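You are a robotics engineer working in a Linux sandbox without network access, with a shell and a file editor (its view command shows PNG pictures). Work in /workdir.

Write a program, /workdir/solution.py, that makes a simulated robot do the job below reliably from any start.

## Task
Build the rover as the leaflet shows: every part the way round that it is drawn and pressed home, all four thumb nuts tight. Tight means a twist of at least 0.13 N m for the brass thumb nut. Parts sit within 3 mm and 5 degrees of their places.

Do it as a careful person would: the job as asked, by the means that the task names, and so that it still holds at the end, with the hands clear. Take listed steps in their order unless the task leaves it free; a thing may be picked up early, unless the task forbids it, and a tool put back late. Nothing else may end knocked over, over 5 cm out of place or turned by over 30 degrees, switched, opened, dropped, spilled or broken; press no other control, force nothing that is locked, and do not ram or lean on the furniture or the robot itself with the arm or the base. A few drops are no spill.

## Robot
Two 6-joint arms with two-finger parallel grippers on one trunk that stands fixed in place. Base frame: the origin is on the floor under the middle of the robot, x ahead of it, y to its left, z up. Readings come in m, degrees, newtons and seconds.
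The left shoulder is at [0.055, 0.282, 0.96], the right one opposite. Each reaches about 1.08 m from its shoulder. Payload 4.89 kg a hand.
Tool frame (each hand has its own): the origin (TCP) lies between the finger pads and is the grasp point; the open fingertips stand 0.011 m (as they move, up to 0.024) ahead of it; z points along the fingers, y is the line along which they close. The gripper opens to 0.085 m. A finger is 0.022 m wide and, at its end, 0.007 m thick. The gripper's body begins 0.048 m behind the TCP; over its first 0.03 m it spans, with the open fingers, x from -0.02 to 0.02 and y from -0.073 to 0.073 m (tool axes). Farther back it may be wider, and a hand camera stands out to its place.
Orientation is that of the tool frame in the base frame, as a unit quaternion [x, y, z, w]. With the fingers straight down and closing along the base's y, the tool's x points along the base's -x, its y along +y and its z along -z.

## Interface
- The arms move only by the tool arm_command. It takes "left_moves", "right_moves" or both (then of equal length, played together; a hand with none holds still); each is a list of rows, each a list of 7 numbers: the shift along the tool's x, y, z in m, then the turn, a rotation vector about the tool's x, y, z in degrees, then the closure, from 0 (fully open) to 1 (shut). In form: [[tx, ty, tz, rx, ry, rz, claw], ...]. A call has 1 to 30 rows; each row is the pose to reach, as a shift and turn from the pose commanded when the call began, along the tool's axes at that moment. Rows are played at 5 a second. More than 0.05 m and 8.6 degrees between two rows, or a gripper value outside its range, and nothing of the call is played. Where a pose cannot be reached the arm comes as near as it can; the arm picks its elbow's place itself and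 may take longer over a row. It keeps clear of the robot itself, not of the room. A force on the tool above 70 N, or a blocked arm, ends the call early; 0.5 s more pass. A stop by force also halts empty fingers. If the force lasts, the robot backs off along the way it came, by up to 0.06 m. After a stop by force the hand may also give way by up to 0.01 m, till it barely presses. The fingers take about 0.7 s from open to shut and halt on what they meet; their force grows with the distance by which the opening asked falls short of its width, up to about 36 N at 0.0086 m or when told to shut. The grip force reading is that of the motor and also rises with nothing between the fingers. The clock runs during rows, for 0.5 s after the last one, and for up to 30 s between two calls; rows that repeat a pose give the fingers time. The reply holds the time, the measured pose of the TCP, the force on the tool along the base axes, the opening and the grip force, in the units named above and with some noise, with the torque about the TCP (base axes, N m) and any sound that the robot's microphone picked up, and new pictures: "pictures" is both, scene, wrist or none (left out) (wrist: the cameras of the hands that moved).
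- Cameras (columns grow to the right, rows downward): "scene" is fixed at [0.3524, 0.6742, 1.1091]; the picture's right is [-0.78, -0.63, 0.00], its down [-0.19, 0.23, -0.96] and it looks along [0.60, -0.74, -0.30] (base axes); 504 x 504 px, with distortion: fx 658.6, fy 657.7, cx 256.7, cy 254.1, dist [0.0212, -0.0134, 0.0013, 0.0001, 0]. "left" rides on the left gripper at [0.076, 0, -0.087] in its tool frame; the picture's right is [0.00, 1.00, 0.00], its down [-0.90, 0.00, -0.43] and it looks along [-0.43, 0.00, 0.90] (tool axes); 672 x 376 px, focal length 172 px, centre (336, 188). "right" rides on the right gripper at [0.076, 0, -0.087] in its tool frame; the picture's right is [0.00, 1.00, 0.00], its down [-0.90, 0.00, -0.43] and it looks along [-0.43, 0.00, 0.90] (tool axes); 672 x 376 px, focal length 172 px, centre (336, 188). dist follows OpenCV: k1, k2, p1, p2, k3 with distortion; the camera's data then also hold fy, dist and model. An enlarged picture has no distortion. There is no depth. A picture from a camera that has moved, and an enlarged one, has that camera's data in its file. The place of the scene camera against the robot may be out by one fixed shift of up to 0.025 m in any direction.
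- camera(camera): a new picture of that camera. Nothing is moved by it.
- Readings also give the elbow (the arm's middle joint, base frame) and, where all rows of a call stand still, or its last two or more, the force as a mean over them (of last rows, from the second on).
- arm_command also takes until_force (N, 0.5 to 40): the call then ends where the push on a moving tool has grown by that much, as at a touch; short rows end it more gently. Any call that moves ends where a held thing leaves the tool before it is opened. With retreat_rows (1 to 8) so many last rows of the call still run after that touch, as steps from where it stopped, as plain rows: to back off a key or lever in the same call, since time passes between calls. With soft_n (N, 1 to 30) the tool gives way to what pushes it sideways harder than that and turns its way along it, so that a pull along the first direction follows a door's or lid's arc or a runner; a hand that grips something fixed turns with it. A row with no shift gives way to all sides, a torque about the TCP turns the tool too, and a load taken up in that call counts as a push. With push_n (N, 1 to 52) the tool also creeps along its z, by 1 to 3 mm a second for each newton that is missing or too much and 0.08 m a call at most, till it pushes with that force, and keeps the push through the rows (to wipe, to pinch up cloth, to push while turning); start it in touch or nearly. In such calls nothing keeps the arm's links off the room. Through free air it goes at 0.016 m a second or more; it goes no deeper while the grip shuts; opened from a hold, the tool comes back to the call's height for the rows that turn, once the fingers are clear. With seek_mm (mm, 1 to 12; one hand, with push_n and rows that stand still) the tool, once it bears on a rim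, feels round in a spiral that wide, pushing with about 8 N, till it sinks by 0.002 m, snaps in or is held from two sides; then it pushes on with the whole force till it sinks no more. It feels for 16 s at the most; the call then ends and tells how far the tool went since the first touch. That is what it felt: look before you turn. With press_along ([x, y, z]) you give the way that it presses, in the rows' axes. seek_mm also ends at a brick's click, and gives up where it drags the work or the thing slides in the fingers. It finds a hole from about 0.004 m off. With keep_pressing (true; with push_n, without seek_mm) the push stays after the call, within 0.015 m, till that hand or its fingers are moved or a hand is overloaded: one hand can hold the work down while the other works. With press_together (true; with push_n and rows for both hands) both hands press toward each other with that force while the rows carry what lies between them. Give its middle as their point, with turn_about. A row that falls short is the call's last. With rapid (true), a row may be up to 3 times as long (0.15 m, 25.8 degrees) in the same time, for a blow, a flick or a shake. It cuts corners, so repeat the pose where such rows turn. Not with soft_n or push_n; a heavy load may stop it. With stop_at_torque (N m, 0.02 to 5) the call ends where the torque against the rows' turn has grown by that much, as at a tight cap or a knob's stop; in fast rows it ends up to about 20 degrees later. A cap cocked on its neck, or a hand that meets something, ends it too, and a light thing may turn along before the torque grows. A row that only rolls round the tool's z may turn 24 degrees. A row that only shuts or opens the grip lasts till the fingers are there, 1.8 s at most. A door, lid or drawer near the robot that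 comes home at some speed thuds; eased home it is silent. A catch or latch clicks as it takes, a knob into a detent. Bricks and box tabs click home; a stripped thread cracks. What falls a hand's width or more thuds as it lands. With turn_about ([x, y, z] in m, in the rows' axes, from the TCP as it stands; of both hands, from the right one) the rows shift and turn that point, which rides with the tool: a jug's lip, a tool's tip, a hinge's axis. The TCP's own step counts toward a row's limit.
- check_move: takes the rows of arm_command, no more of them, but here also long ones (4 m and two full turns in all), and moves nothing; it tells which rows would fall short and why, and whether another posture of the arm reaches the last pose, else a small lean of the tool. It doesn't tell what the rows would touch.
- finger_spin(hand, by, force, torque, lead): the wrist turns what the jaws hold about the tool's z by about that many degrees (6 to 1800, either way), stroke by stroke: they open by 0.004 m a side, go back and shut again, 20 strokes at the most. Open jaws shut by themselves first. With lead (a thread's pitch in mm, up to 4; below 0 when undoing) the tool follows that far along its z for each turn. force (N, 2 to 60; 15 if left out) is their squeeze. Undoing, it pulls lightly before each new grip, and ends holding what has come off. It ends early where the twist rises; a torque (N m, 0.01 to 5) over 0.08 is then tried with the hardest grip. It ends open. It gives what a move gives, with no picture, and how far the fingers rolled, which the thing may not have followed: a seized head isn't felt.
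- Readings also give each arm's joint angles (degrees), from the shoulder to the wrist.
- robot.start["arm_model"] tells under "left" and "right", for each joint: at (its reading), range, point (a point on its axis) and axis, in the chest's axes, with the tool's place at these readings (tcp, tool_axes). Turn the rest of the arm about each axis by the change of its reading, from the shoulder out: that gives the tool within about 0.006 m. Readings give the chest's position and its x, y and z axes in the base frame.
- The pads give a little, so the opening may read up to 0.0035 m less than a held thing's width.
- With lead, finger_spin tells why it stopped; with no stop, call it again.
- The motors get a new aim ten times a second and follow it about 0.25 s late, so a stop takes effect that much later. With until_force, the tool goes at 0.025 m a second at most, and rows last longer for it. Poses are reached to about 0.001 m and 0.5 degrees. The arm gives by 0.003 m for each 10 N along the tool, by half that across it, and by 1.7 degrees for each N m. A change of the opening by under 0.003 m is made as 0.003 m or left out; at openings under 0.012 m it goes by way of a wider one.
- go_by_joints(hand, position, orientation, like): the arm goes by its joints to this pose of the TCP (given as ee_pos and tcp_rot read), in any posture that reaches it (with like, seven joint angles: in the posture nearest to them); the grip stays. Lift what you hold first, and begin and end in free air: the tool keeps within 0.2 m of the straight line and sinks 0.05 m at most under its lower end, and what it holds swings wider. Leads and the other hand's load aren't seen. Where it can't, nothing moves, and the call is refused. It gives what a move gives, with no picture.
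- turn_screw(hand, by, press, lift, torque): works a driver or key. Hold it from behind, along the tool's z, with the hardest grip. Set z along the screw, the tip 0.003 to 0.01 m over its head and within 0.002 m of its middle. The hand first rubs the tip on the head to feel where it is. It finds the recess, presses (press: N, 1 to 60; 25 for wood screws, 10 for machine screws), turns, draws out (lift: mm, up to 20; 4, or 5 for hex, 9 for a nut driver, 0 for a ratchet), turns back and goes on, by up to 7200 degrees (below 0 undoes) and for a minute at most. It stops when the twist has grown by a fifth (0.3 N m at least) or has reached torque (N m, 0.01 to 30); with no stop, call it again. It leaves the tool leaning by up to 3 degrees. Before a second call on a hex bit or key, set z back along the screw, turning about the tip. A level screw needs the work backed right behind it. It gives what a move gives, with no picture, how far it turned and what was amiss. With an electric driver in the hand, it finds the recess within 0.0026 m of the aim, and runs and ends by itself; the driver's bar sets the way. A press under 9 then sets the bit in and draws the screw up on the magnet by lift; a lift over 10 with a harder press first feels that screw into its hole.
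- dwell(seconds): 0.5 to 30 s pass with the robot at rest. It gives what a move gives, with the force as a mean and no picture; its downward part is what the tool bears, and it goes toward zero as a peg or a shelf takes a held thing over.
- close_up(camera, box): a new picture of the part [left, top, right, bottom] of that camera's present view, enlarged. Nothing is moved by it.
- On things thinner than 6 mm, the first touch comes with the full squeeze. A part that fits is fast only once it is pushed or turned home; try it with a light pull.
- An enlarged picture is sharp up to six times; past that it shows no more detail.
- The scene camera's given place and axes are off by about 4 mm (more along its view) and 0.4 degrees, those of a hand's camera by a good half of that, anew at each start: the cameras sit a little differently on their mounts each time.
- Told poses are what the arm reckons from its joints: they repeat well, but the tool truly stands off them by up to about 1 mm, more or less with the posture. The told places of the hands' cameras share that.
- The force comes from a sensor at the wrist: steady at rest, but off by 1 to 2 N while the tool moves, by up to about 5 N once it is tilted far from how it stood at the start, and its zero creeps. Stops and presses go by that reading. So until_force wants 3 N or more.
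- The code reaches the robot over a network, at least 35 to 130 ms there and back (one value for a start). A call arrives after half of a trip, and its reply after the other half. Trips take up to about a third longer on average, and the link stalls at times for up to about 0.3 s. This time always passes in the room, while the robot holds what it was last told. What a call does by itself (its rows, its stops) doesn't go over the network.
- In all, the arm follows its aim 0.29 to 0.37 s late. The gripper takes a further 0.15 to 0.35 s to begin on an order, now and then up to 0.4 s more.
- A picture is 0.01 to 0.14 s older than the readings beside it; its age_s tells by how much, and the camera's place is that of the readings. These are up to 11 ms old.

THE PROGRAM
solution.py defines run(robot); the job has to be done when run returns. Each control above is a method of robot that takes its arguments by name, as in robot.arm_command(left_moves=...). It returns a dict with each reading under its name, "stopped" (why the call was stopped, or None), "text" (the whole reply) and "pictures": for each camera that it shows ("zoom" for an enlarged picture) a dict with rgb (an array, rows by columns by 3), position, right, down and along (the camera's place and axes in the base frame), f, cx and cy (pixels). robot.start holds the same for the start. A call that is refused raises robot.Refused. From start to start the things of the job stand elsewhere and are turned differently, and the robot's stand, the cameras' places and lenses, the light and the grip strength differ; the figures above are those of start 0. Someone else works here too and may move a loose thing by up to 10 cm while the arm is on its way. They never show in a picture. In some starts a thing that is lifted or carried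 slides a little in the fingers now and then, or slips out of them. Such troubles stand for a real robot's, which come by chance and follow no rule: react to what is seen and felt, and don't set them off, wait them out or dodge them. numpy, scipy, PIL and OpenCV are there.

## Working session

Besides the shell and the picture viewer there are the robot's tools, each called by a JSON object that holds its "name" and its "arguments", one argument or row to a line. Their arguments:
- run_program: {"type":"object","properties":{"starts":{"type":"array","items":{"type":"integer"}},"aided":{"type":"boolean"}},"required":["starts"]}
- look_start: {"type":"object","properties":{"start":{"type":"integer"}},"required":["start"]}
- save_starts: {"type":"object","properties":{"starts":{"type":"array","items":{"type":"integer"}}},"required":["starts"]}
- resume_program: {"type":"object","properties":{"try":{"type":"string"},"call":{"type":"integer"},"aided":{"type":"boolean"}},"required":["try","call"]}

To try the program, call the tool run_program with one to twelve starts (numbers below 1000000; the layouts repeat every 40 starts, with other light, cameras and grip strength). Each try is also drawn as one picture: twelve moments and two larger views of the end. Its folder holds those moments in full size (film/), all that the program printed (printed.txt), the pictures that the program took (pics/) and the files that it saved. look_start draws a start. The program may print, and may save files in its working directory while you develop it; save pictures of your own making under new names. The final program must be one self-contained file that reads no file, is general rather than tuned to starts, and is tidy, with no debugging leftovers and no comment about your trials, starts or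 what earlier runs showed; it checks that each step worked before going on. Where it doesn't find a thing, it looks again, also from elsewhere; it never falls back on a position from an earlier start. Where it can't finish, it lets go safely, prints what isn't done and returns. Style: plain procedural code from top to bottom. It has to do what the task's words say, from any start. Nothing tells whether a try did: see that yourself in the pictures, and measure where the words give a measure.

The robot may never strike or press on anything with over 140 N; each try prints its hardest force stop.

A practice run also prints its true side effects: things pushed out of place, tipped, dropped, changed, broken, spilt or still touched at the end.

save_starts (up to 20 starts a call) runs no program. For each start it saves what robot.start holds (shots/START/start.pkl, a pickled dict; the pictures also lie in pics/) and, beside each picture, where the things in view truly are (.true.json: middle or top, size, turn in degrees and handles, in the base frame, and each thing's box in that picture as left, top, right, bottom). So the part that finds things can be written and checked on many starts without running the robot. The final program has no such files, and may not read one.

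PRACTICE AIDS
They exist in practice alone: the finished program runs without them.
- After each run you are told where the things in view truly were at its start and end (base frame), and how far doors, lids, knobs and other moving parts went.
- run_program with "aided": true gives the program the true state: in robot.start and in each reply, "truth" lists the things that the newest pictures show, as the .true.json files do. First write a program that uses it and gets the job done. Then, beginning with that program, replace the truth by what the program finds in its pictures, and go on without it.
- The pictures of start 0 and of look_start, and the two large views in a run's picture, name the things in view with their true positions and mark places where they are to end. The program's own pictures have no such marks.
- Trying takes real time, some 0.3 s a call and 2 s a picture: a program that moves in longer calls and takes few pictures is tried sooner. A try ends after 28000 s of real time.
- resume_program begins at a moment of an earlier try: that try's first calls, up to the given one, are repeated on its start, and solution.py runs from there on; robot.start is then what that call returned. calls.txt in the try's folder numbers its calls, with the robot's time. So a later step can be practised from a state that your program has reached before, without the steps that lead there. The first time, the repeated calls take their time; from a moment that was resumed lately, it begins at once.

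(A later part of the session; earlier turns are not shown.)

```bash
cd /workdir && cat src/h_survey.py src/j_job.py
```

```text
# ---------------------------------------------------------------- keeping track of the things

BUILT = []  # kind and seat of each part that is in the rover
FALSE_LEADS = []  # kind and place of what a close look did not bear out


def of_kind(kind):
    return [thing for thing in THINGS if thing["kind"] == kind]


def rover():
    return of_kind("chassis")[0]


def besides(thing):
    return [other for other in THINGS if other is not thing]


def built_in():
    return [{"kind": kind, "pose": rover()["pose"] @ seat} for kind, seat in BUILT]


def still_loose(kind):
    return COUNT[kind] - [built for built, _ in BUILT].count(kind)


def behind(pictures, things):
    """The pictures, with these things counted among what may hide others."""
    return [{**picture, "blockers": picture["blockers"] + [(SHAPES[t["kind"]], t["pose"]) for t in things]} for picture in pictures]


def neighbours(thing):
    """The things near enough to hide some of a thing."""
    near = [t for t in besides(thing) if norm(centre(t) - centre(thing)) < size_of(t["kind"]) + size_of(thing["kind"]) + 0.02]
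    return [t for t in near if t["kind"] != "leaflet"]


def find_fixtures():
    """Finds the trays, the leaflet and the chassis from high up."""
    area = np.array([0.78, 0, 0.75]), np.array([0.3, 0.5])
    for x, y in ((0.7, 0.2), (0.62, 0.16), (0.74, 0.25)):
        travel(**{hand: placed(tool_down(0, 15), [x, y * SIDE[hand], 1.12]) for hand in HANDS})
        pictures = [picture_of(hand, [112, 0, 560, 251]) for hand in HANDS]
        for hand, picture in zip(HANDS, pictures):
            gains = balance(picture)
            GAINS[hand] += gains
            picture["rgb"] = balanced(picture["rgb"], gains)
        found = discover("tan tray", pictures, area, [])
        if found:
            found.append(find_leaflet(found[0]["pose"], pictures))
            NOW["leaflet"] = ground_of(found[1:])
            for kind in ("white tray", "chassis"):
                found += discover(kind, pictures, area, found)
        if len(found) == 4:
            THINGS[:] = found
            BENCH.update({"middle": (found[0]["pose"] + found[2]["pose"])[:3, 3] / 2, "half width": 0.6})
            return
    raise Trouble("the trays and the chassis were not found")


def calibrate_camera(hand):
    """Finds how a camera sits on its mount, from views of the chassis all round."""
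    pictures = views_of(hand, centre(rover()), 0.1, 3, 0.22)
    rover()["pose"] = settle_on("chassis", rover()["pose"], pictures[:1])["pose"]
    calibrate(hand, rover(), pictures)
    scores = [agreement(SHAPES["chassis"], rover()["pose"], [picture]) for picture in pictures]
    note("calibrated", hand, ps(CORRECTION[hand]), ps(rover()["pose"]), np.round(scores, 2))  #D
    if min(scores) < max(SURE["chassis"], 0.5 * max(scores)):
        CORRECTION[hand] = np.eye(4)
        raise Trouble("the chassis was not where it had been")


def station(hand, point, yaw):
    """A pose that has the camera as near over a point as the arm can."""
    for back in np.arange(0, 0.3, 0.005):
        pose = tool_down(yaw, min(12, 240 * back))
        pose = placed(pose, point - back * X - apply(pose, MOUNT[:3, 3]))
        if aloft(hand, [pose])[0] and posture(hand, pose)["stretch"] < 0.8:
            break
    return pose


def missing(kind):
    return still_loose(kind) - len(of_kind(kind))


def is_new(thing):
    return missing(thing["kind"]) > 0 and not any(overlap(thing, other) for other in THINGS + built_in())


def admit(things):
    """Counts in the things that are well borne out; returns those that are worth a closer look."""
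    for thing in things:
        suspect = any(kind == thing["kind"] and norm(point - centre(thing)) < 0.02 for kind, point in FALSE_LEADS)
        if thing["score"] > 1.15 * SURE[thing["kind"]] and is_new(thing) and not suspect:
            THINGS.append(thing)
    return [thing for thing in things if thing["score"] > 0.65 * SURE[thing["kind"]] and is_new(thing)]


def take_stock(offset=0.0):
    """Looks over the whole bench; keeps the things that are still in their places and finds the others anew."""
    CLAW.update(left=0.0, right=0.0)
    middle, pictures = BENCH["middle"], []
    for y in (-0.15, 0, 0.15):
        apart = 0.25 + abs(offset) / 2
        spots = {hand: np.array([middle[0] + offset, middle[1] + y + SIDE[hand] * apart, 1.07]) for hand in HANDS}
        travel(**{hand: station(hand, spots[hand], -90 * SIDE[hand]) for hand in HANDS})
        pictures += [panorama(hand) for hand in HANDS]
    area = middle + 0.015 * Z, np.array([0.22, 0.48]) + abs(offset)
    earlier = [thing for thing in THINGS if thing["kind"] not in LEVEL]
    THINGS[:] = [thing for thing in THINGS if thing["kind"] in LEVEL]
    for tray in trays_among(THINGS):
        solids, views = SHAPES[tray["kind"]], showing(pictures, centre(tray))
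        poses = [fit(solids, shift(*0.018 * way) @ tray["pose"], views, (8, 5, 3, 1.5), FLAT) for way in (0 * X, X, -X, Y, -Y)]
        tray["pose"] = max(poses, key=lambda pose: agreement(solids, pose, views))
    found = [settle_on("chassis", rover()["pose"], pictures), *discover("chassis", pictures, area, [])]
    rover()["pose"] = max(found, key=lambda thing: thing["score"])["pose"]
    keep("stock", "chassis", pictures, rover()["pose"], earlier=earlier)  #D
    note("rover in stock", ps(rover()["pose"]), np.round([thing["score"] for thing in found], 2))  #D
    pictures = behind(pictures, [rover()])
    doubtful = admit([settle_on(thing["kind"], thing["pose"], pictures, THINGS) for thing in earlier])
    for kind in [*LOOKS, "spacer"]:
        if missing(kind):
            doubtful += admit(candidates(kind, pictures, area, THINGS + built_in(), missing(kind) + 1))[:4]
    note("stock", *["%s %.0f" % (t["kind"][:3], 100 * t["score"]) for t in THINGS], "| doubtful", *["%s %.0f" % (t["kind"][:3], 100 * t["score"]) for t in doubtful if is_new(t)])  #D
    for thing in sorted(doubtful, key=lambda thing: -thing["score"]):
        if is_new(thing):
            THINGS.append(thing)
            try:
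                examine(thing)
            except Trouble:
                THINGS[:] = besides(thing)


def search(kind):
    """Looks closely for a part that may lie any way up: along the way that it was carried, and on the rover."""
    for point in [*NOW.get("lost between", [BENCH["middle"]]), centre(rover())]:
        if not of_kind(kind):
            pictures = behind(views_of(nearer_hand(point), point, 0.11, 3, 0.24), [rover()])
            THINGS.extend(discover(kind, pictures, (point, 0.12), THINGS + built_in(), tumbled=True))
            keep("search", kind, pictures, THINGS[-1]["pose"])  #D
    if not of_kind(kind):
        raise Trouble(f"the {kind} was not found")


def nearer_hand(point):
    return "left" if point[1] > 0 else "right"


def levelled(thing, pictures):
    """The thing, set exactly level if it is nearly so and the pictures allow it."""
    solids, pose = SHAPES[thing["kind"]], thing["pose"]
    up = max((sign * axis for axis in pose[:3, :3].T for sign in (-1, 1)), key=lambda axis: axis[2])
    level = fit(solids, placed(swing(up, Z) @ pose, pose[:3, 3]), pictures, (1.5, 1), (5, 5, 5, 0.001, 0.001, 5))
    suits = angle(up, Z) < 9 and agreement(solids, level, pictures) > 0.96 * thing["score"]
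    return level if suits else pose


def examine(thing):
    """Looks at a thing from two sides and puts its pose right."""
    kind, point, known = thing["kind"], centre(thing), besides(thing) + built_in()
    views = views_of(nearer_hand(point), point, size_of(kind) + 0.025, 2, max(0.2, 2.2 * size_of(kind)))
    pictures = behind(views, neighbours(thing))
    found = [settle_on(kind, thing["pose"], pictures, known)]
    if kind in ("nut", "bumper") or found[0]["score"] < 2 * SURE[kind]:
        found += discover(kind, pictures, (point, 0.03), known)
    if kind not in LEVEL and max(candidate["score"] for candidate in found) < 1.7 * SURE[kind]:
        found += discover(kind, pictures, (point, 0.04), known, tumbled=True)
    best = max(found, key=lambda candidate: candidate["score"])
    if kind == "bumper":  # its long edges fit anywhere along them
        slid = [settle_on(kind, best["pose"] @ shift(x * MM), pictures, known) for x in (-28, -14, 14, 28)]
        best = max([best, *slid], key=lambda candidate: candidate["score"])
    if kind in ("nut", "bumper", "deck", "board", "battery"):
        best = right_way_round(best, pictures, known)
    note("examine", kind, ps(thing["pose"]), "->", ps(levelled(best, pictures)), np.round([f["score"] for f in found], 2))  #D
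    keep("examine", kind, pictures, best["pose"])  #D
    if best["score"] < SURE[kind] or any(overlap(best, part) for part in built_in()):
        THINGS[:] = THINGS if kind in LEVEL else besides(thing)
        FALSE_LEADS.append((kind, point))
        raise Trouble(f"the {kind} is not where it was")
    thing.update(pose=levelled(best, pictures), score=best["score"])
    for other in neighbours(thing):
        if other is not rover():
            spread = (2, 2, 0.001, 0.001, 0.001, 0.5) if other["kind"] in LEVEL else (1.5, 1.5, 1.5, 1, 1, 1)
            other["pose"] = fit(SHAPES[other["kind"]], other["pose"], behind(views, [thing]), (3, 2, 1), spread)


# ---------------------------------------------------------------- the job

TRIES = 10


def add_to_rover(kind, seat):
    BUILT.append((kind, seat))
    SHAPES["chassis"] = chassis_shape() + [solid for kind, seat in BUILT for solid in moved(SHAPES[kind], seat)]
    corners_of.cache_clear()
    SOUNDS.clear()
    if kind == "deck":
        LOOKS["chassis"] = ("teal", (0, -8, 48), 55, [Z])


def get_bearings(failures):
    THINGS.clear()
    find_fixtures()
    for hand in HANDS:
        calibrate_camera(hand)
    take_stock()


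def clear_away(thing, variety):
    """Takes a part off the building site."""
    examine(thing)
    places, costs = resting_places(thing, besides(thing), ground_of(besides(thing)))
    move = next_move(thing, places, THINGS, costs, variety) if places else None
    if not move:
        raise Trouble(f"the {thing['kind']} cannot be moved out of the way")
    note("clear away", thing["kind"], ps(move["to"]))  #D
    pick(thing, move)
    put_down(move["hand"], move["to"])


def place_chassis(failures):
    """Makes room to build and sets the chassis there."""
    chassis = rover()
    examine(chassis)
    sites, costs = building_sites(chassis, THINGS, 1.2 + failures**2)
    move = next_move(chassis, sites, THINGS, costs, failures)
    if not move:
        raise Trouble("there is no room to build")
    note("site", costs[:3], ps(move["to"]), move["cost"], move["width"])  #D
    BENCH["site"] = move["to"]
    for thing in [thing for thing in THINGS if in_the_way(thing, move["to"])]:
        clear_away(thing, failures)
    if abs(move["to"] - chassis["pose"]).max() > 1e-6:
        pick(chassis, move)
        put_down(move["hand"], move["to"])


def lies_in(thing, seat, depth):
    """Whether a part is in a seat already, if not yet home."""
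    offs = [inv(rover()["pose"] @ seat) @ twin for twin in twins(thing["kind"], thing["pose"])]
    return any(norm(off[:2, 3]) < 3 * MM and abs(off[2, 3]) < min(depth + 1, 7) * MM and norm(rotvec(off)) < 12 for off in offs)


def taken_seat(kind, seats, depth):
    """The seat, if any, in which an attempt has left a part."""
    point = centre(rover())
    pictures = views_of(nearer_hand(point), point, 0.1, 2, 0.24)
    rover()["pose"] = settle_on("chassis", rover()["pose"], pictures)["pose"]
    for seat in seats:
        guesses = [rover()["pose"] @ seat @ shift(0, 0, out * MM) for out in (0, 4)]
        best = max((settle_on(kind, guess, behind(pictures, [rover()])) for guess in guesses), key=lambda thing: thing["score"])
        note("in seat?", kind, ps(inv(guesses[0]) @ best["pose"]), "%.2f" % best["score"])  #D
        keep("seat", kind, pictures, best["pose"])  #D
        seen = sits_home(kind, seat, pictures) if kind == "spacer" else best["score"] > 1.2 * SURE[kind] and lies_in(best, seat, depth)
        if seen or (caught() and len(seats) == 1):
            point = apply(guesses[0], middle_of(kind))
            THINGS[:] = [thing for thing in THINGS if thing["kind"] != kind or norm(centre(thing) - point) > 0.015]
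            return seat
    return None


def add_part(failures, kind, seats, depth):
    """Builds one more part of a kind into the rover, putting it down to take it anew where that is needed."""
    seats = [seat for seat in seats if not any(np.array_equal(seat, taken) for _, taken in BUILT)]
    seat = taken_seat(kind, seats, depth) if failures and not NOW.pop("on the rim", False) else None
    if seat is not None:
        secure(nearer_hand(centre(rover())), kind, seat)
        return add_to_rover(kind, seat)
    search(kind)
    loose = [thing for thing in of_kind(kind) if not wedged(thing)] or of_kind(kind)
    thing = loose[failures % len(loose)]
    for _ in range(6):
        examine(thing)
        goals = [(seat, twin) for seat in seats[-2:] for twin in twins(kind, rover()["pose"] @ seat)]
        move = next_move(thing, [goal for _, goal in goals], THINGS, variety=failures)
        if not move:
            move = rough_move(thing, THINGS, failures)
            if move:
                note("rough", move["hand"], move["width"], move["cost"], ps(move["grasp"]))  #D
                pick(thing, move)
            break
        note("plan", move["hand"], "%.1f" % move["cost"], move["goal"], "tilts", [round(angle((move[k] @ move["grasp"])[:3, 2], -Z)) for k in ("from", "to")], ps(move["grasp"]))  #D
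        if wedged(thing):
            if failures < 3:
                tug(thing, move)
            raise Trouble(f"the {kind} is wedged on a tray's rim")
        pick(thing, move)
        if move["goal"] is not None:
            seat = goals[move["goal"]][0]
            mark("held", hand=move["hand"], goal=inv(rover()["pose"]) @ move["to"], seat=seat, depth=depth)  #D
            fit_part(move["hand"], inv(rover()["pose"]) @ move["to"], seat, depth)
            return add_to_rover(kind, seat)
        put_down(move["hand"], move["to"])
        thing = THINGS[-1]
    raise Trouble(f"the {kind} cannot be brought to its seat from where it lay")


def empty_hands():
    for hand in HANDS:
        if HELD[hand]:
            set_aside(hand)


def persist(step, *arguments):
    """Does a step; after a mishap, lays down what is held, looks over the bench and does the step again."""
    for failures in range(TRIES):
        try:
            empty_hands()
            if failures and step is not get_bearings:
                take_stock((0, 0, 0, 0.08, -0.08)[failures % 5])
            return step(failures, *arguments)
        except Trouble as trouble:
            print("Mishap:", trouble)
            note("TROUBLE", trouble)  #D
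            mark("trouble")  #D
    raise Trouble(f"it went wrong {TRIES} times")


def run(robot):
    NOW.update(robot.start, robot=robot, leaflet=ground_of([]))
    NOW["leaflet"] = ground_of(of_kind("leaflet"))  #D
    try:
        persist(get_bearings)
        persist(place_chassis)
        for kind, seats, depth in STEPS:
            while still_loose(kind):
                persist(add_part, kind, seats, depth)
        print("The rover is built.")
    except Trouble as trouble:
        print(f"Stopped, as {trouble}. Not built in:", ", ".join(kind for kind, _, _ in STEPS if still_loose(kind)))
    try:
        empty_hands()
        travel()
    except Trouble as trouble:
        print("The hands are not clear:", trouble)
```

```bash
cd /workdir && cat src/c_parts.py; cat dev/off.py dev/ed.py
```

```text
# ---------------------------------------------------------------- the kit
# Each part is described as it sits in the rover: y forward, z up.

TABLE = 0.74
POSTS = [(-37, -76), (37, -76), (-37, 42), (37, 42)]
RIM = np.array([0.1083, 0.1383])  # from a tray's middle to the middle of its rims


def chassis_shape():
    solids = [plate("black", 107.7, 175.7, (14, 17), 10), block("steel", 24, (-49, -43), (17, 17.3))]
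    solids += frame("black", (0, -26), (27.2, 49.2), 2.4, (17, 23))
    solids += frame("black", (0, 76), (40.5, 8.5), 2.4, (17, 24))
    for x, colour in ((41, "red"), (-41, "blue")):
        solids += frame("black", (x, -26), (19.5, 66.5), 2.4, (17, 23))
        solids.append(block(colour, (x - 8.5, x + 8.5), (-57, -39), (17, 17.3)))
    for post in POSTS:
        solids.append(rod("black", [(17, 4.8), (44, 4.8)], at=post, facets=10))
        solids.append(rod("steel", [(44, 4.9), (52.3, 4.9), (53, 3.4)], at=post, facets=10))
    return solids


def battery_shape():
    def section(y, inset):
        rim = [(12 - inset, 8.5 - inset), (13 - inset, 7.5 - inset)]
        return [[a * x, y, 8.5 + b * z] for x, z in rim for a in (-1, 1) for b in (-1, 1)]

    return [
        hull("orange", section(-12.6, 0) + section(23, 0) + section(24, 1)),
        hull("black", section(-12.6, 0) + section(-20, 0) + section(-21, 1)),
        rod("steel", [(-24, 7.8), (-21, 7.8)], 1, (6.2, 8.5), 8),
        rod("steel", [(-24, 5.2), (-21, 5.2)], 1, (-6.2, 8.5), 8),
    ]


def motor_shape(colour, side):
    return [
        block("yellow", 19, (-9, 33), (0, 22.5), 1),
        block("yellow", 19, (-33, -9), (0, 3), 0.5),
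        rod("steel", [(-24, 18.6), (-9, 18.6)], 1, (0, 12)),
        rod(colour, [(-33, 16), (-31.5, 18.6), (-24, 18.6)], 1, (0, 12)),
        rod("black", [(side * 9.5, 5.6), (side * 9.55, 5.6)], 0, (20, 11), 12),
    ]


def wheel_shape():
    """About the z axis, the axle pointing down."""
    return [
        rod("black", [(-10, 52.3), (-7.8, 56), (7.8, 56), (10, 52.3)], facets=32),
        rod("yellow", [(-10.1, 42), (10.1, 42)], facets=24),
        rod("yellow", [(-15, 9.2), (-10.1, 9.2)], facets=12),
        rod("steel", [(-26, 3.4), (-25.2, 5), (-15, 5)], facets=12),
    ]


def deck_shape():
    solids = [block("teal", 96, 160, (0, 3))]
    solids += [rod("", [(-0.05, 6), (3.05, 6)], at=(x, y + 8), facets=12) for x, y in POSTS]
    solids += frame("black", (0, -6), (12.6, 40.6), 3, (3, 14)) + frame("black", (0, 70), (14.6, 8.6), 2.2, (3, 11))
    return solids + [rod("black", [(3, 14.6), (10, 14.6)], at=(0, -64)), rod("", [(9, 8.4), (10.05, 8.4)], at=(0, -64))]


def board_shape():
    return [
        plate("red", 42.2, 58, (0, 1.6), 1.5),
        block("black", 12, 40, (-10, 0)),
        block("steel", 12, (-30, -16), (1.6, 11.6), 0.3),
        block("black", 12.5, (0, 12), (1.6, 2.5)),
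        block("black", (18.2, 20.6), (-20, 26), (1.6, 10.2)),
        block("black", (-20.6, -18.2), (-20, 26), (1.6, 10.2)),
    ]


def sensor_shape():
    solids = [block("black", 14, 8, (-7, 0), 0.4), block("black", 20.4, 13, (0, 3.8), 0.3)]
    solids.append(block("blue", 44.8, (-5.3, -3.9), (3.8, 24)))
    for x in (-13, 13):
        solids += [rod("steel", [(-3.9, 16), (8.2, 16)], 1, (x, 14)), rod("black", [(8, 12), (8.25, 12)], 1, (x, 14))]
    return solids


def tray_shape(colour):
    return [block(colour, 213, 273, (0, 5))] + frame(colour, (0, 0), (213, 273), 3.7, (0, 10))


def white_tray_shape():
    pegs = [rod("black", [(5, 4), (15, 4)], at=(x, -11), facets=8) for x in (-80, -30, 20, 70)]
    return tray_shape("white") + pegs + [block("black", (x - 3, x + 3), (34, 126), (5, 17)) for x in (-45, 45)]


def tan_tray_shape():
    solids = tray_shape("tan") + [rod("black", [(5, 14.6), (12, 14.6)], at=(30, 105))]
    solids += frame("black", (-50, 105), (14.6, 8.6), 2.2, (5, 13)) + frame("black", (-45, 5), (40.8, 8.8), 2.5, (5, 12))
    return solids + frame("black", (68, -50), (12.8, 40.8), 2.8, (5, 16.5))


SHAPES = {
    "chassis": chassis_shape(),
    "bumper": [block("red", 84, 15, (0, 12), 1.3), block("red", 40, 8, (-6, 0), 0.3)],
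    "battery": battery_shape(),
    "red motor": motor_shape("red", 1),
    "blue motor": motor_shape("blue", -1),
    "wheel": wheel_shape(),
    "spacer": [rod("white", [(-14, 12.9), (14, 12.9)]), rod("black", [(-14.05, 5.7), (14.05, 5.7)], facets=12)],
    "deck": deck_shape(),
    "nut": [
        rod("brass", [(3, 19.7), (11, 19.7)]),
        rod("brass", [(0, 13), (3, 13)]),
        rod("", [(-0.05, 6.5), (11.05, 5.4)], facets=12),
    ],
    "board": board_shape(),
    "lamp": [
        rod("black", [(-6.2, 6.4), (-5.5, 7.8), (0, 7.8)], facets=12),
        rod("black", [(0, 17.8), (5, 17.8)]),
        rod("amber", [(5, 17), (16, 16.6), (20.6, 12.1)]),
    ],
    "sensor": sensor_shape(),
    "white tray": white_tray_shape(),
    "tan tray": tan_tray_shape(),
    "leaflet": [hull("white", [[x, y, z] for x, z in ((0, 0), (160, 300), (170, 0)) for y in (-209, 209)])],
}


# ---------------------------------------------------------------- the gripper


def fingertip(opening):
    """How far the fingertips stand ahead of the TCP at an opening (both in mm)."""
    return np.sqrt(57.5**2 - (opening / 2 - 5.7) ** 2) - 33.6


def closure(opening):
    """The claw value that gives an opening in mm."""
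    return float(np.interp(opening, [0, 13.2, 25.2, 43.2, 60, 85.2], [1, 0.85, 0.7, 0.5, 0.3, 0]))


@functools.cache
def gripper_shape(opening):
    """The two pads first, then the links, the body and the camera, in the tool's frame."""
    a, t = opening / 2, fingertip(opening)
    knee = np.array([0.62 * a + 9.7, 0.62 * t - 57])
    links = [
        (7.5, [(a + 7, t - 6), (a + 11.5, t - 7), (a + 13.5, t - 13), (a + 13.5, t - 50), (a + 7, t - 50)]),
        (13.5, [(a + 1.5, t - 42), (a + 8, t - 38), (a + 28, t - 44), (a + 32, t - 51), (a + 26, t - 58), (a + 3, t - 52)]),
        (13.5, [(a + 2, t - 46), (a + 14, t - 46), (19, -78), (8, -78)]),
        (17.8, [knee + [-6.5, 3], knee + [6.5, 3], (7, -84), (20, -84)]),
        (11, [(a + 20, t - 52), (a + 32, t - 50), (0.4 * a + 59, t - 96), (0.4 * a + 52, t - 103), (28, -92), (28, -76)]),
    ]
    pad = [(7.5, t), (10, t - 1), (11, t - 3.5), (11, t - 37.5)]
    solids = [hull("black", [[b * x, s * y, z] for x, z in pad for b in (-1, 1) for y in (a, a + 7.3)]) for s in (-1, 1)]
    solids += [hull("black", [[b * x, s * y, z] for y, z in side for b in (-1, 1)]) for x, side in links for s in (-1, 1)]
    return solids + [
        hull("black", [[b * 17, s * y, z] for y, z in ((18, -48), (40, -76), (38, -100)) for b in (-1, 1) for s in (-1, 1)]),
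        rod("black", [(-96, 66), (-101, 76), (-190, 78)], facets=12),
        block("black", (-54, -30), 33, (-119, -81)),
        hull("black", [[x, y, z] for x, z in ((36, -115), (36, -127), (75, -100), (75, -111)) for y in (-7, 7)]),
        hull("black", [[x, y, z] for x, z in ((65, -92), (86, -81), (99, -104), (77, -116)) for y in (-16, 16)]),
    ]
from kv import *
import json
def lp(run,n,hand,open_=85,gains=None):
    j=json.load(open(f'/workdir/runs/{run}/pics/{n:03d}_zoom.json'))
    rgb=cv2.GaussianBlur(cv2.imread(f'/workdir/runs/{run}/pics/{n:03d}_zoom.png')[...,::-1].astype(np.float32),(0,0),0.7)
    cam=np.eye(4); R=np.array([j['right'],j['down'],j['along']]).T; u,_,v=np.linalg.svd(R); cam[:3,:3]=u@v; cam[:3,3]=j['position']
    WHITE[hand]=max(WHITE[hand],float(cv2.blur(rgb.mean(-1),(5,5)).max()))
    return dict(hand=hand,camera=cam,f=j['f'],centre=np.array([j['cx'],j['cy']]),rgb=balanced(rgb*max(1,250/WHITE[hand]),GAINS[hand]),blockers=[(gripper_shape(open_),cam@inv(MOUNT))])
def boot(run,left,right,chassis):
    for h,n in zip(HANDS,(2,3)):
        GAINS[h]+=balance(lp(run,n,h))
    for h,ns in zip(HANDS,(left,right)):
        P=[lp(run,n,h) for n in ns]
        c=max((settle_on('chassis',chassis@turn(Z,a),P[:1]) for a in (0,180)),key=lambda t:t['score'])
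        calibrate(h,c,P); print(h,ps(CORRECTION[h]),ps(c['pose']),[round(agreement(SHAPES['chassis'],c['pose'],[p]),2) for p in P])
def pano(run,ns,hand):
    def joined(a, b, axis):
        gain = np.sqrt(np.median((a.take(-1, axis) + 1) / (b.take(0, axis) + 1)))
        return np.concatenate([a / gain, b * gain], axis)
    tiles=[lp(run,n,hand) for n in ns]
    a, b, c, d = (tile["rgb"] for tile in tiles)
    return {**tiles[0], "rgb": joined(joined(a, b, 1), joined(c, d, 1), 0)}
def stock_pics(run,after):
    ns=[n for n in sorted(int(f.split('/')[-1].split('_')[0]) for f in glob.glob(f'/workdir/runs/{run}/pics/*_zoom.json')) if n>after][:24]
    return [pano(run,ns[4*i:4*i+4],HANDS[i%2]) for i in range(6)]
def build_upto(kinds):
    for k,ss,d in STEPS:
        if k in kinds:
            for s in ss: add_to_rover(k,s)
def sub(p, a, b, new):
    s=open(p).read(); i=s.index(a); j=s.index(b,i) if b else len(s); open(p,'w').write(s[:i]+new+s[j:])
def rep(p, a, b):
    s=open(p).read(); assert s.count(a)==1,(s.count(a),a); open(p,'w').write(s.replace(a,b))
```

```bash
cd /workdir && cat src/g_motion.py
```

```text
# ---------------------------------------------------------------- moving the arms

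NOW = {}  # the robot and its latest readings
CLAW = {hand: 0.0 for hand in HANDS}
HELD = {hand: None for hand in HANDS}  # the part in each hand, with its pose in the tool's frame
WHITE = {hand: 195.0 for hand in HANDS}  # the brightest that each camera has shown
GAINS = {hand: np.zeros(3, np.float32) for hand in HANDS}
THINGS = []  # all that is known to be on the table; the chassis stands for the rover as far as it is built
SOUNDS = []  # the snaps and pops of the catches, in the order heard
STILL = np.eye(4)


class Trouble(Exception):
    """An attempt that went wrong."""


def ask(control, **arguments):
    """Calls one of the robot's controls, keeps the readings and sees that no part has got away."""
    try:
        NOW.update(getattr(NOW["robot"], control)(**arguments))
    except NOW["robot"].Refused as refusal:
        raise Trouble(f"the robot refused: {refusal}") from None
    SOUNDS.extend(re.findall("snap|pop", " ".join(re.findall("heard:.*", NOW["text"]))))
    for hand, load in HELD.items():
        if load and opening(hand) < load["width"] - 4:
            NOW.update(NOW["robot"].dwell(seconds=1))
            load["width"] = opening(hand)
            HELD[hand] = load if opening(hand) > 2 else None
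            NOW["lost between"] = np.linspace(*([*pose[:2, 3], TABLE + 0.02] for pose in (tool(hand), NOW["picked from"])), 3)
            raise Trouble(f"the {load['kind']} slipped in the fingers")
    return NOW["stopped"]


def tool(hand):
    pose = shift(*NOW[hand + "_ee_pos"])
    pose[:3, :3] = Rotation.from_quat(NOW[hand + "_tcp_rot"]).as_matrix()
    return pose


def opening(hand):
    return NOW[hand + "_opening"] / MM


def force_on(hand):
    return np.array(NOW[hand + "_wrist_force"])


def roll(hand):
    return float(posture(hand, tool(hand))["roll"])


def rows(hand, steps):
    return {hand + "_moves": [[*step[:3, 3].tolist(), *rotvec(step).tolist(), CLAW[hand]] for step in steps]}


def act(hand, steps, **options):
    """Plays steps that are given in the tool's frame; returns why they were stopped, if they were."""
    return ask("arm_command", pictures="none", **rows(hand, steps), **options)


def play(paths, **options):
    """Moves hands together through their lists of poses; returns why they were stopped, if they were."""
    count = max(len(path) for path in paths.values())
    paths = {hand: [tool(hand), *path, *path[-1:] * (count - len(path))] for hand, path in paths.items()}
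    for first in range(0, count, 30):
        moves = {}
        for hand, path in paths.items():
            moves.update(rows(hand, inv(path[first]) @ np.array(path[first + 1 : first + 31])))
        if ask("arm_command", pictures="none", **moves, **options):
            break
    return NOW["stopped"]


def grip(hand, width):
    """Sets the fingers to a width in mm; zero shuts them with full force."""
    CLAW[hand] = closure(width)
    act(hand, [STILL])


def sweep(hand, start, end, step, degrees=8.0, eased=False):
    """Poses on the straight way to the end, with the wrist rolling the way round that it can."""
    change = inv(start) @ end
    tip = swing(Z, change[:3, 2])
    twist = heading((inv(tip) @ change)[:3, 0])
    twist += 360 * round((posture(hand, end)["roll"] - posture(hand, start)["roll"] - twist) / 360)
    length = max(norm(change[:3, 3]) / step, np.hypot(norm(rotvec(tip)), twist) / degrees)
    shares = np.linspace(0, 1, int(np.ceil(length * (1.5 if eased else 1) + 0.01)) + 1)[1:]
    shares = shares**2 * (3 - 2 * shares) if eased else shares
    return [placed(start @ turn(rotvec(tip), s) @ turn(Z, twist * s), apply(start, s * change[:3, 3])) for s in shares]


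def outer_points(hand):
    """Points that bound the gripper and what it holds."""
    points = [solid["corners"] for solid in gripper_shape(85) + gripper_shape(0)[:2]]
    if HELD[hand]:
        points.append(apply(HELD[hand]["pose"], corners_of(HELD[hand]["kind"])))
    return np.vstack(points)


def airspace():
    """Height maps of what the arms must pass over on their way: the leaflet, and all else up to the tallest thing."""
    tops = [apply(thing["pose"], corners_of(thing["kind"]))[:, 2].max() for thing in THINGS if thing["kind"] != "leaflet"]
    return NOW["leaflet"], max([TABLE + 0.06, *tops]) + 0.015


def aloft(hand, tools):
    """Whether the arm can take each of these poses, well clear of all things."""
    ground, roof = airspace()
    spots = apply(np.array(tools), outer_points(hand))
    clear = (spots[..., 2] > np.maximum(ground[(*cells(spots), -1)] - 0.04, roof)).all(1)
    return clear & (strain(ground, hand, np.array(tools), 1.0) < np.inf)


def route(hand, goal):
    """Rapid rows to a pose: up, across at a safe height and down."""
    start = tool(hand)
    shoulder = np.array([0.06, 0.42 * SIDE[hand], 0])
    for rise, reach in sorted(itertools.product(np.arange(0.8, 1.15, 0.01), np.arange(1.1, 0.6, -0.03)), key=lambda p: p[0] - p[1]):
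        ends = []
        for pose in (start, goal):
            out = (pose[:3, 3] - shoulder) * [1, 1, 0]
            ends.append(placed(pose, shoulder + unit(out) * min(norm(out), reach) + Z * max(pose[2, 3], rise)))
        if aloft(hand, ends).all() and aloft(hand, sweep(hand, *ends, 0.04, 15)).all():
            break
    else:
        raise Trouble("no clear way for the arm")
    path = []
    for a, b, step in ((start, ends[0], 0.04), (*ends, 0.03 if HELD[hand] else 0.12), (ends[1], goal, 0.04)):
        if abs(a - b).max() > 1e-4:
            path += sweep(hand, a, b, step, 24, eased=True)
    return path + [goal]


def travel(**goals):
    """Takes hands to poses through free air; a hand that isn't named gets out of the way, one given None stays."""
    for hand in HANDS:
        if hand not in goals and norm((tool(hand) - PARKING[hand])[:3, 3]) > 0.03:
            goals[hand] = PARKING[hand]
            if goals.get(OTHER[hand]) is not None and norm((tool(hand) - goals[OTHER[hand]])[:2, 3]) < 0.3:
                play({hand: route(hand, goals.pop(hand))}, rapid=True)
    goals = {hand: goal for hand, goal in goals.items() if goal is not None}
    stopped = play({hand: route(hand, goal) for hand, goal in goals.items()}, rapid=True)
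    short = [hand for hand, goal in goals.items() if norm((tool(hand) - goal)[:3, 3]) > 0.012]
    for hand in short:
        if angle(goals[hand][:3, 2], -Z) > 20:
            UNREACHED[hand].append(goals[hand])
    if stopped or short:
        raise Trouble("the arm did not get there")


def glide(hand, goal, step=0.02, **options):
    """A short, straight move."""
    return play({hand: sweep(hand, tool(hand), goal, step)}, **options)


def feel_along(hand, poses, force):
    """Goes slowly through poses, till the tool touches something with a force."""
    starts = [tool(hand), *poses]
    return play({hand: [pose for a, b in zip(starts, poses) for pose in sweep(hand, a, b, 0.005, 3)]}, until_force=force)


# ---------------------------------------------------------------- looking


def picture_of(hand, box):
    """An enlarged picture of a part of a hand camera's view."""
    shot = NOW["robot"].close_up(camera=hand, box=[float(side) for side in box])["pictures"]["zoom"]
    rgb = cv2.GaussianBlur(shot["rgb"].astype(np.float32), (0, 0), 0.7)
    WHITE[hand] = max(WHITE[hand], float(cv2.blur(rgb.mean(-1), (5, 5)).max()))
    return {
        "hand": hand,
        "camera": tool(hand) @ MOUNT,
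        "f": shot["f"],
        "centre": np.array([shot["cx"], shot["cy"]]),
        "rgb": balanced(rgb * max(1.0, 250 / WHITE[hand]), GAINS[hand]),
        "blockers": [(gripper_shape(round(opening(hand))), tool(hand))],
    }


def snap(hand, point, radius):
    """An enlarged picture of what lies within a radius of a point."""
    seen = apply(inv(tool(hand) @ MOUNT), point)
    whole = np.array([336, 188])
    half = whole * np.clip(172 * radius / seen[2] / 188, 1 / 6, 1)
    middle = np.clip(whole + 172 * seen[:2] / seen[2], half, 2 * whole - half)
    return picture_of(hand, [*middle - half, *middle + half])


def panorama(hand):
    """Four enlarged pictures of the view above the fingers, joined into one."""
    def joined(a, b, axis):
        gain = np.sqrt(np.median((a.take(-1, axis) + 1) / (b.take(0, axis) + 1)))
        return np.concatenate([a / gain, b * gain], axis)

    tiles = [picture_of(hand, [u, v, u + 192, v + 107]) for v in (0, 107) for u in (144, 336)]
    a, b, c, d = (tile["rgb"] for tile in tiles)
    return {**tiles[0], "rgb": joined(joined(a, b, 1), joined(c, d, 1), 0)}


def views_of(hand, point, radius, count, distance=0.2):
    """Pictures of a place from several sides."""
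    toward = heading(point - [0.06, 0.42 * SIDE[hand], 0])
    tools = np.array([tool_down(yaw, lean, toward) for lean in (0, 12, 24, 36) for yaw in range(0, 360, 15)])
    tools = np.array([placed(pose, point - apply(pose @ MOUNT, far * Z)) for far in (distance, distance + 0.05) for pose in tools])
    sights, rolls = (tools @ MOUNT)[:, :3, 2], posture(hand, tools)["roll"]
    costs = np.where(aloft(hand, tools), strain(NOW["leaflet"], hand, tools), np.inf) + angle(tools[:, :3, 2], -Z) / 30
    costs += np.maximum(angle(sights, -Z) - 35, 0) / 10 + (norm(tools[:, :3, 3] - point) - distance) / 0.03
    if costs.min() == np.inf:
        raise Trouble("the place is out of reach")
    CLAW[hand] = CLAW[hand] if HELD[hand] else 0.0
    pictures = []
    for _ in range(count):
        best = np.argmin(costs + abs(rolls - roll(hand)) / 200)
        costs += np.maximum(44 - angle(sights, sights[best]), 0) / 6
        travel(**{hand: tools[best]})
        pictures.append(snap(hand, point, radius))
    return pictures
```

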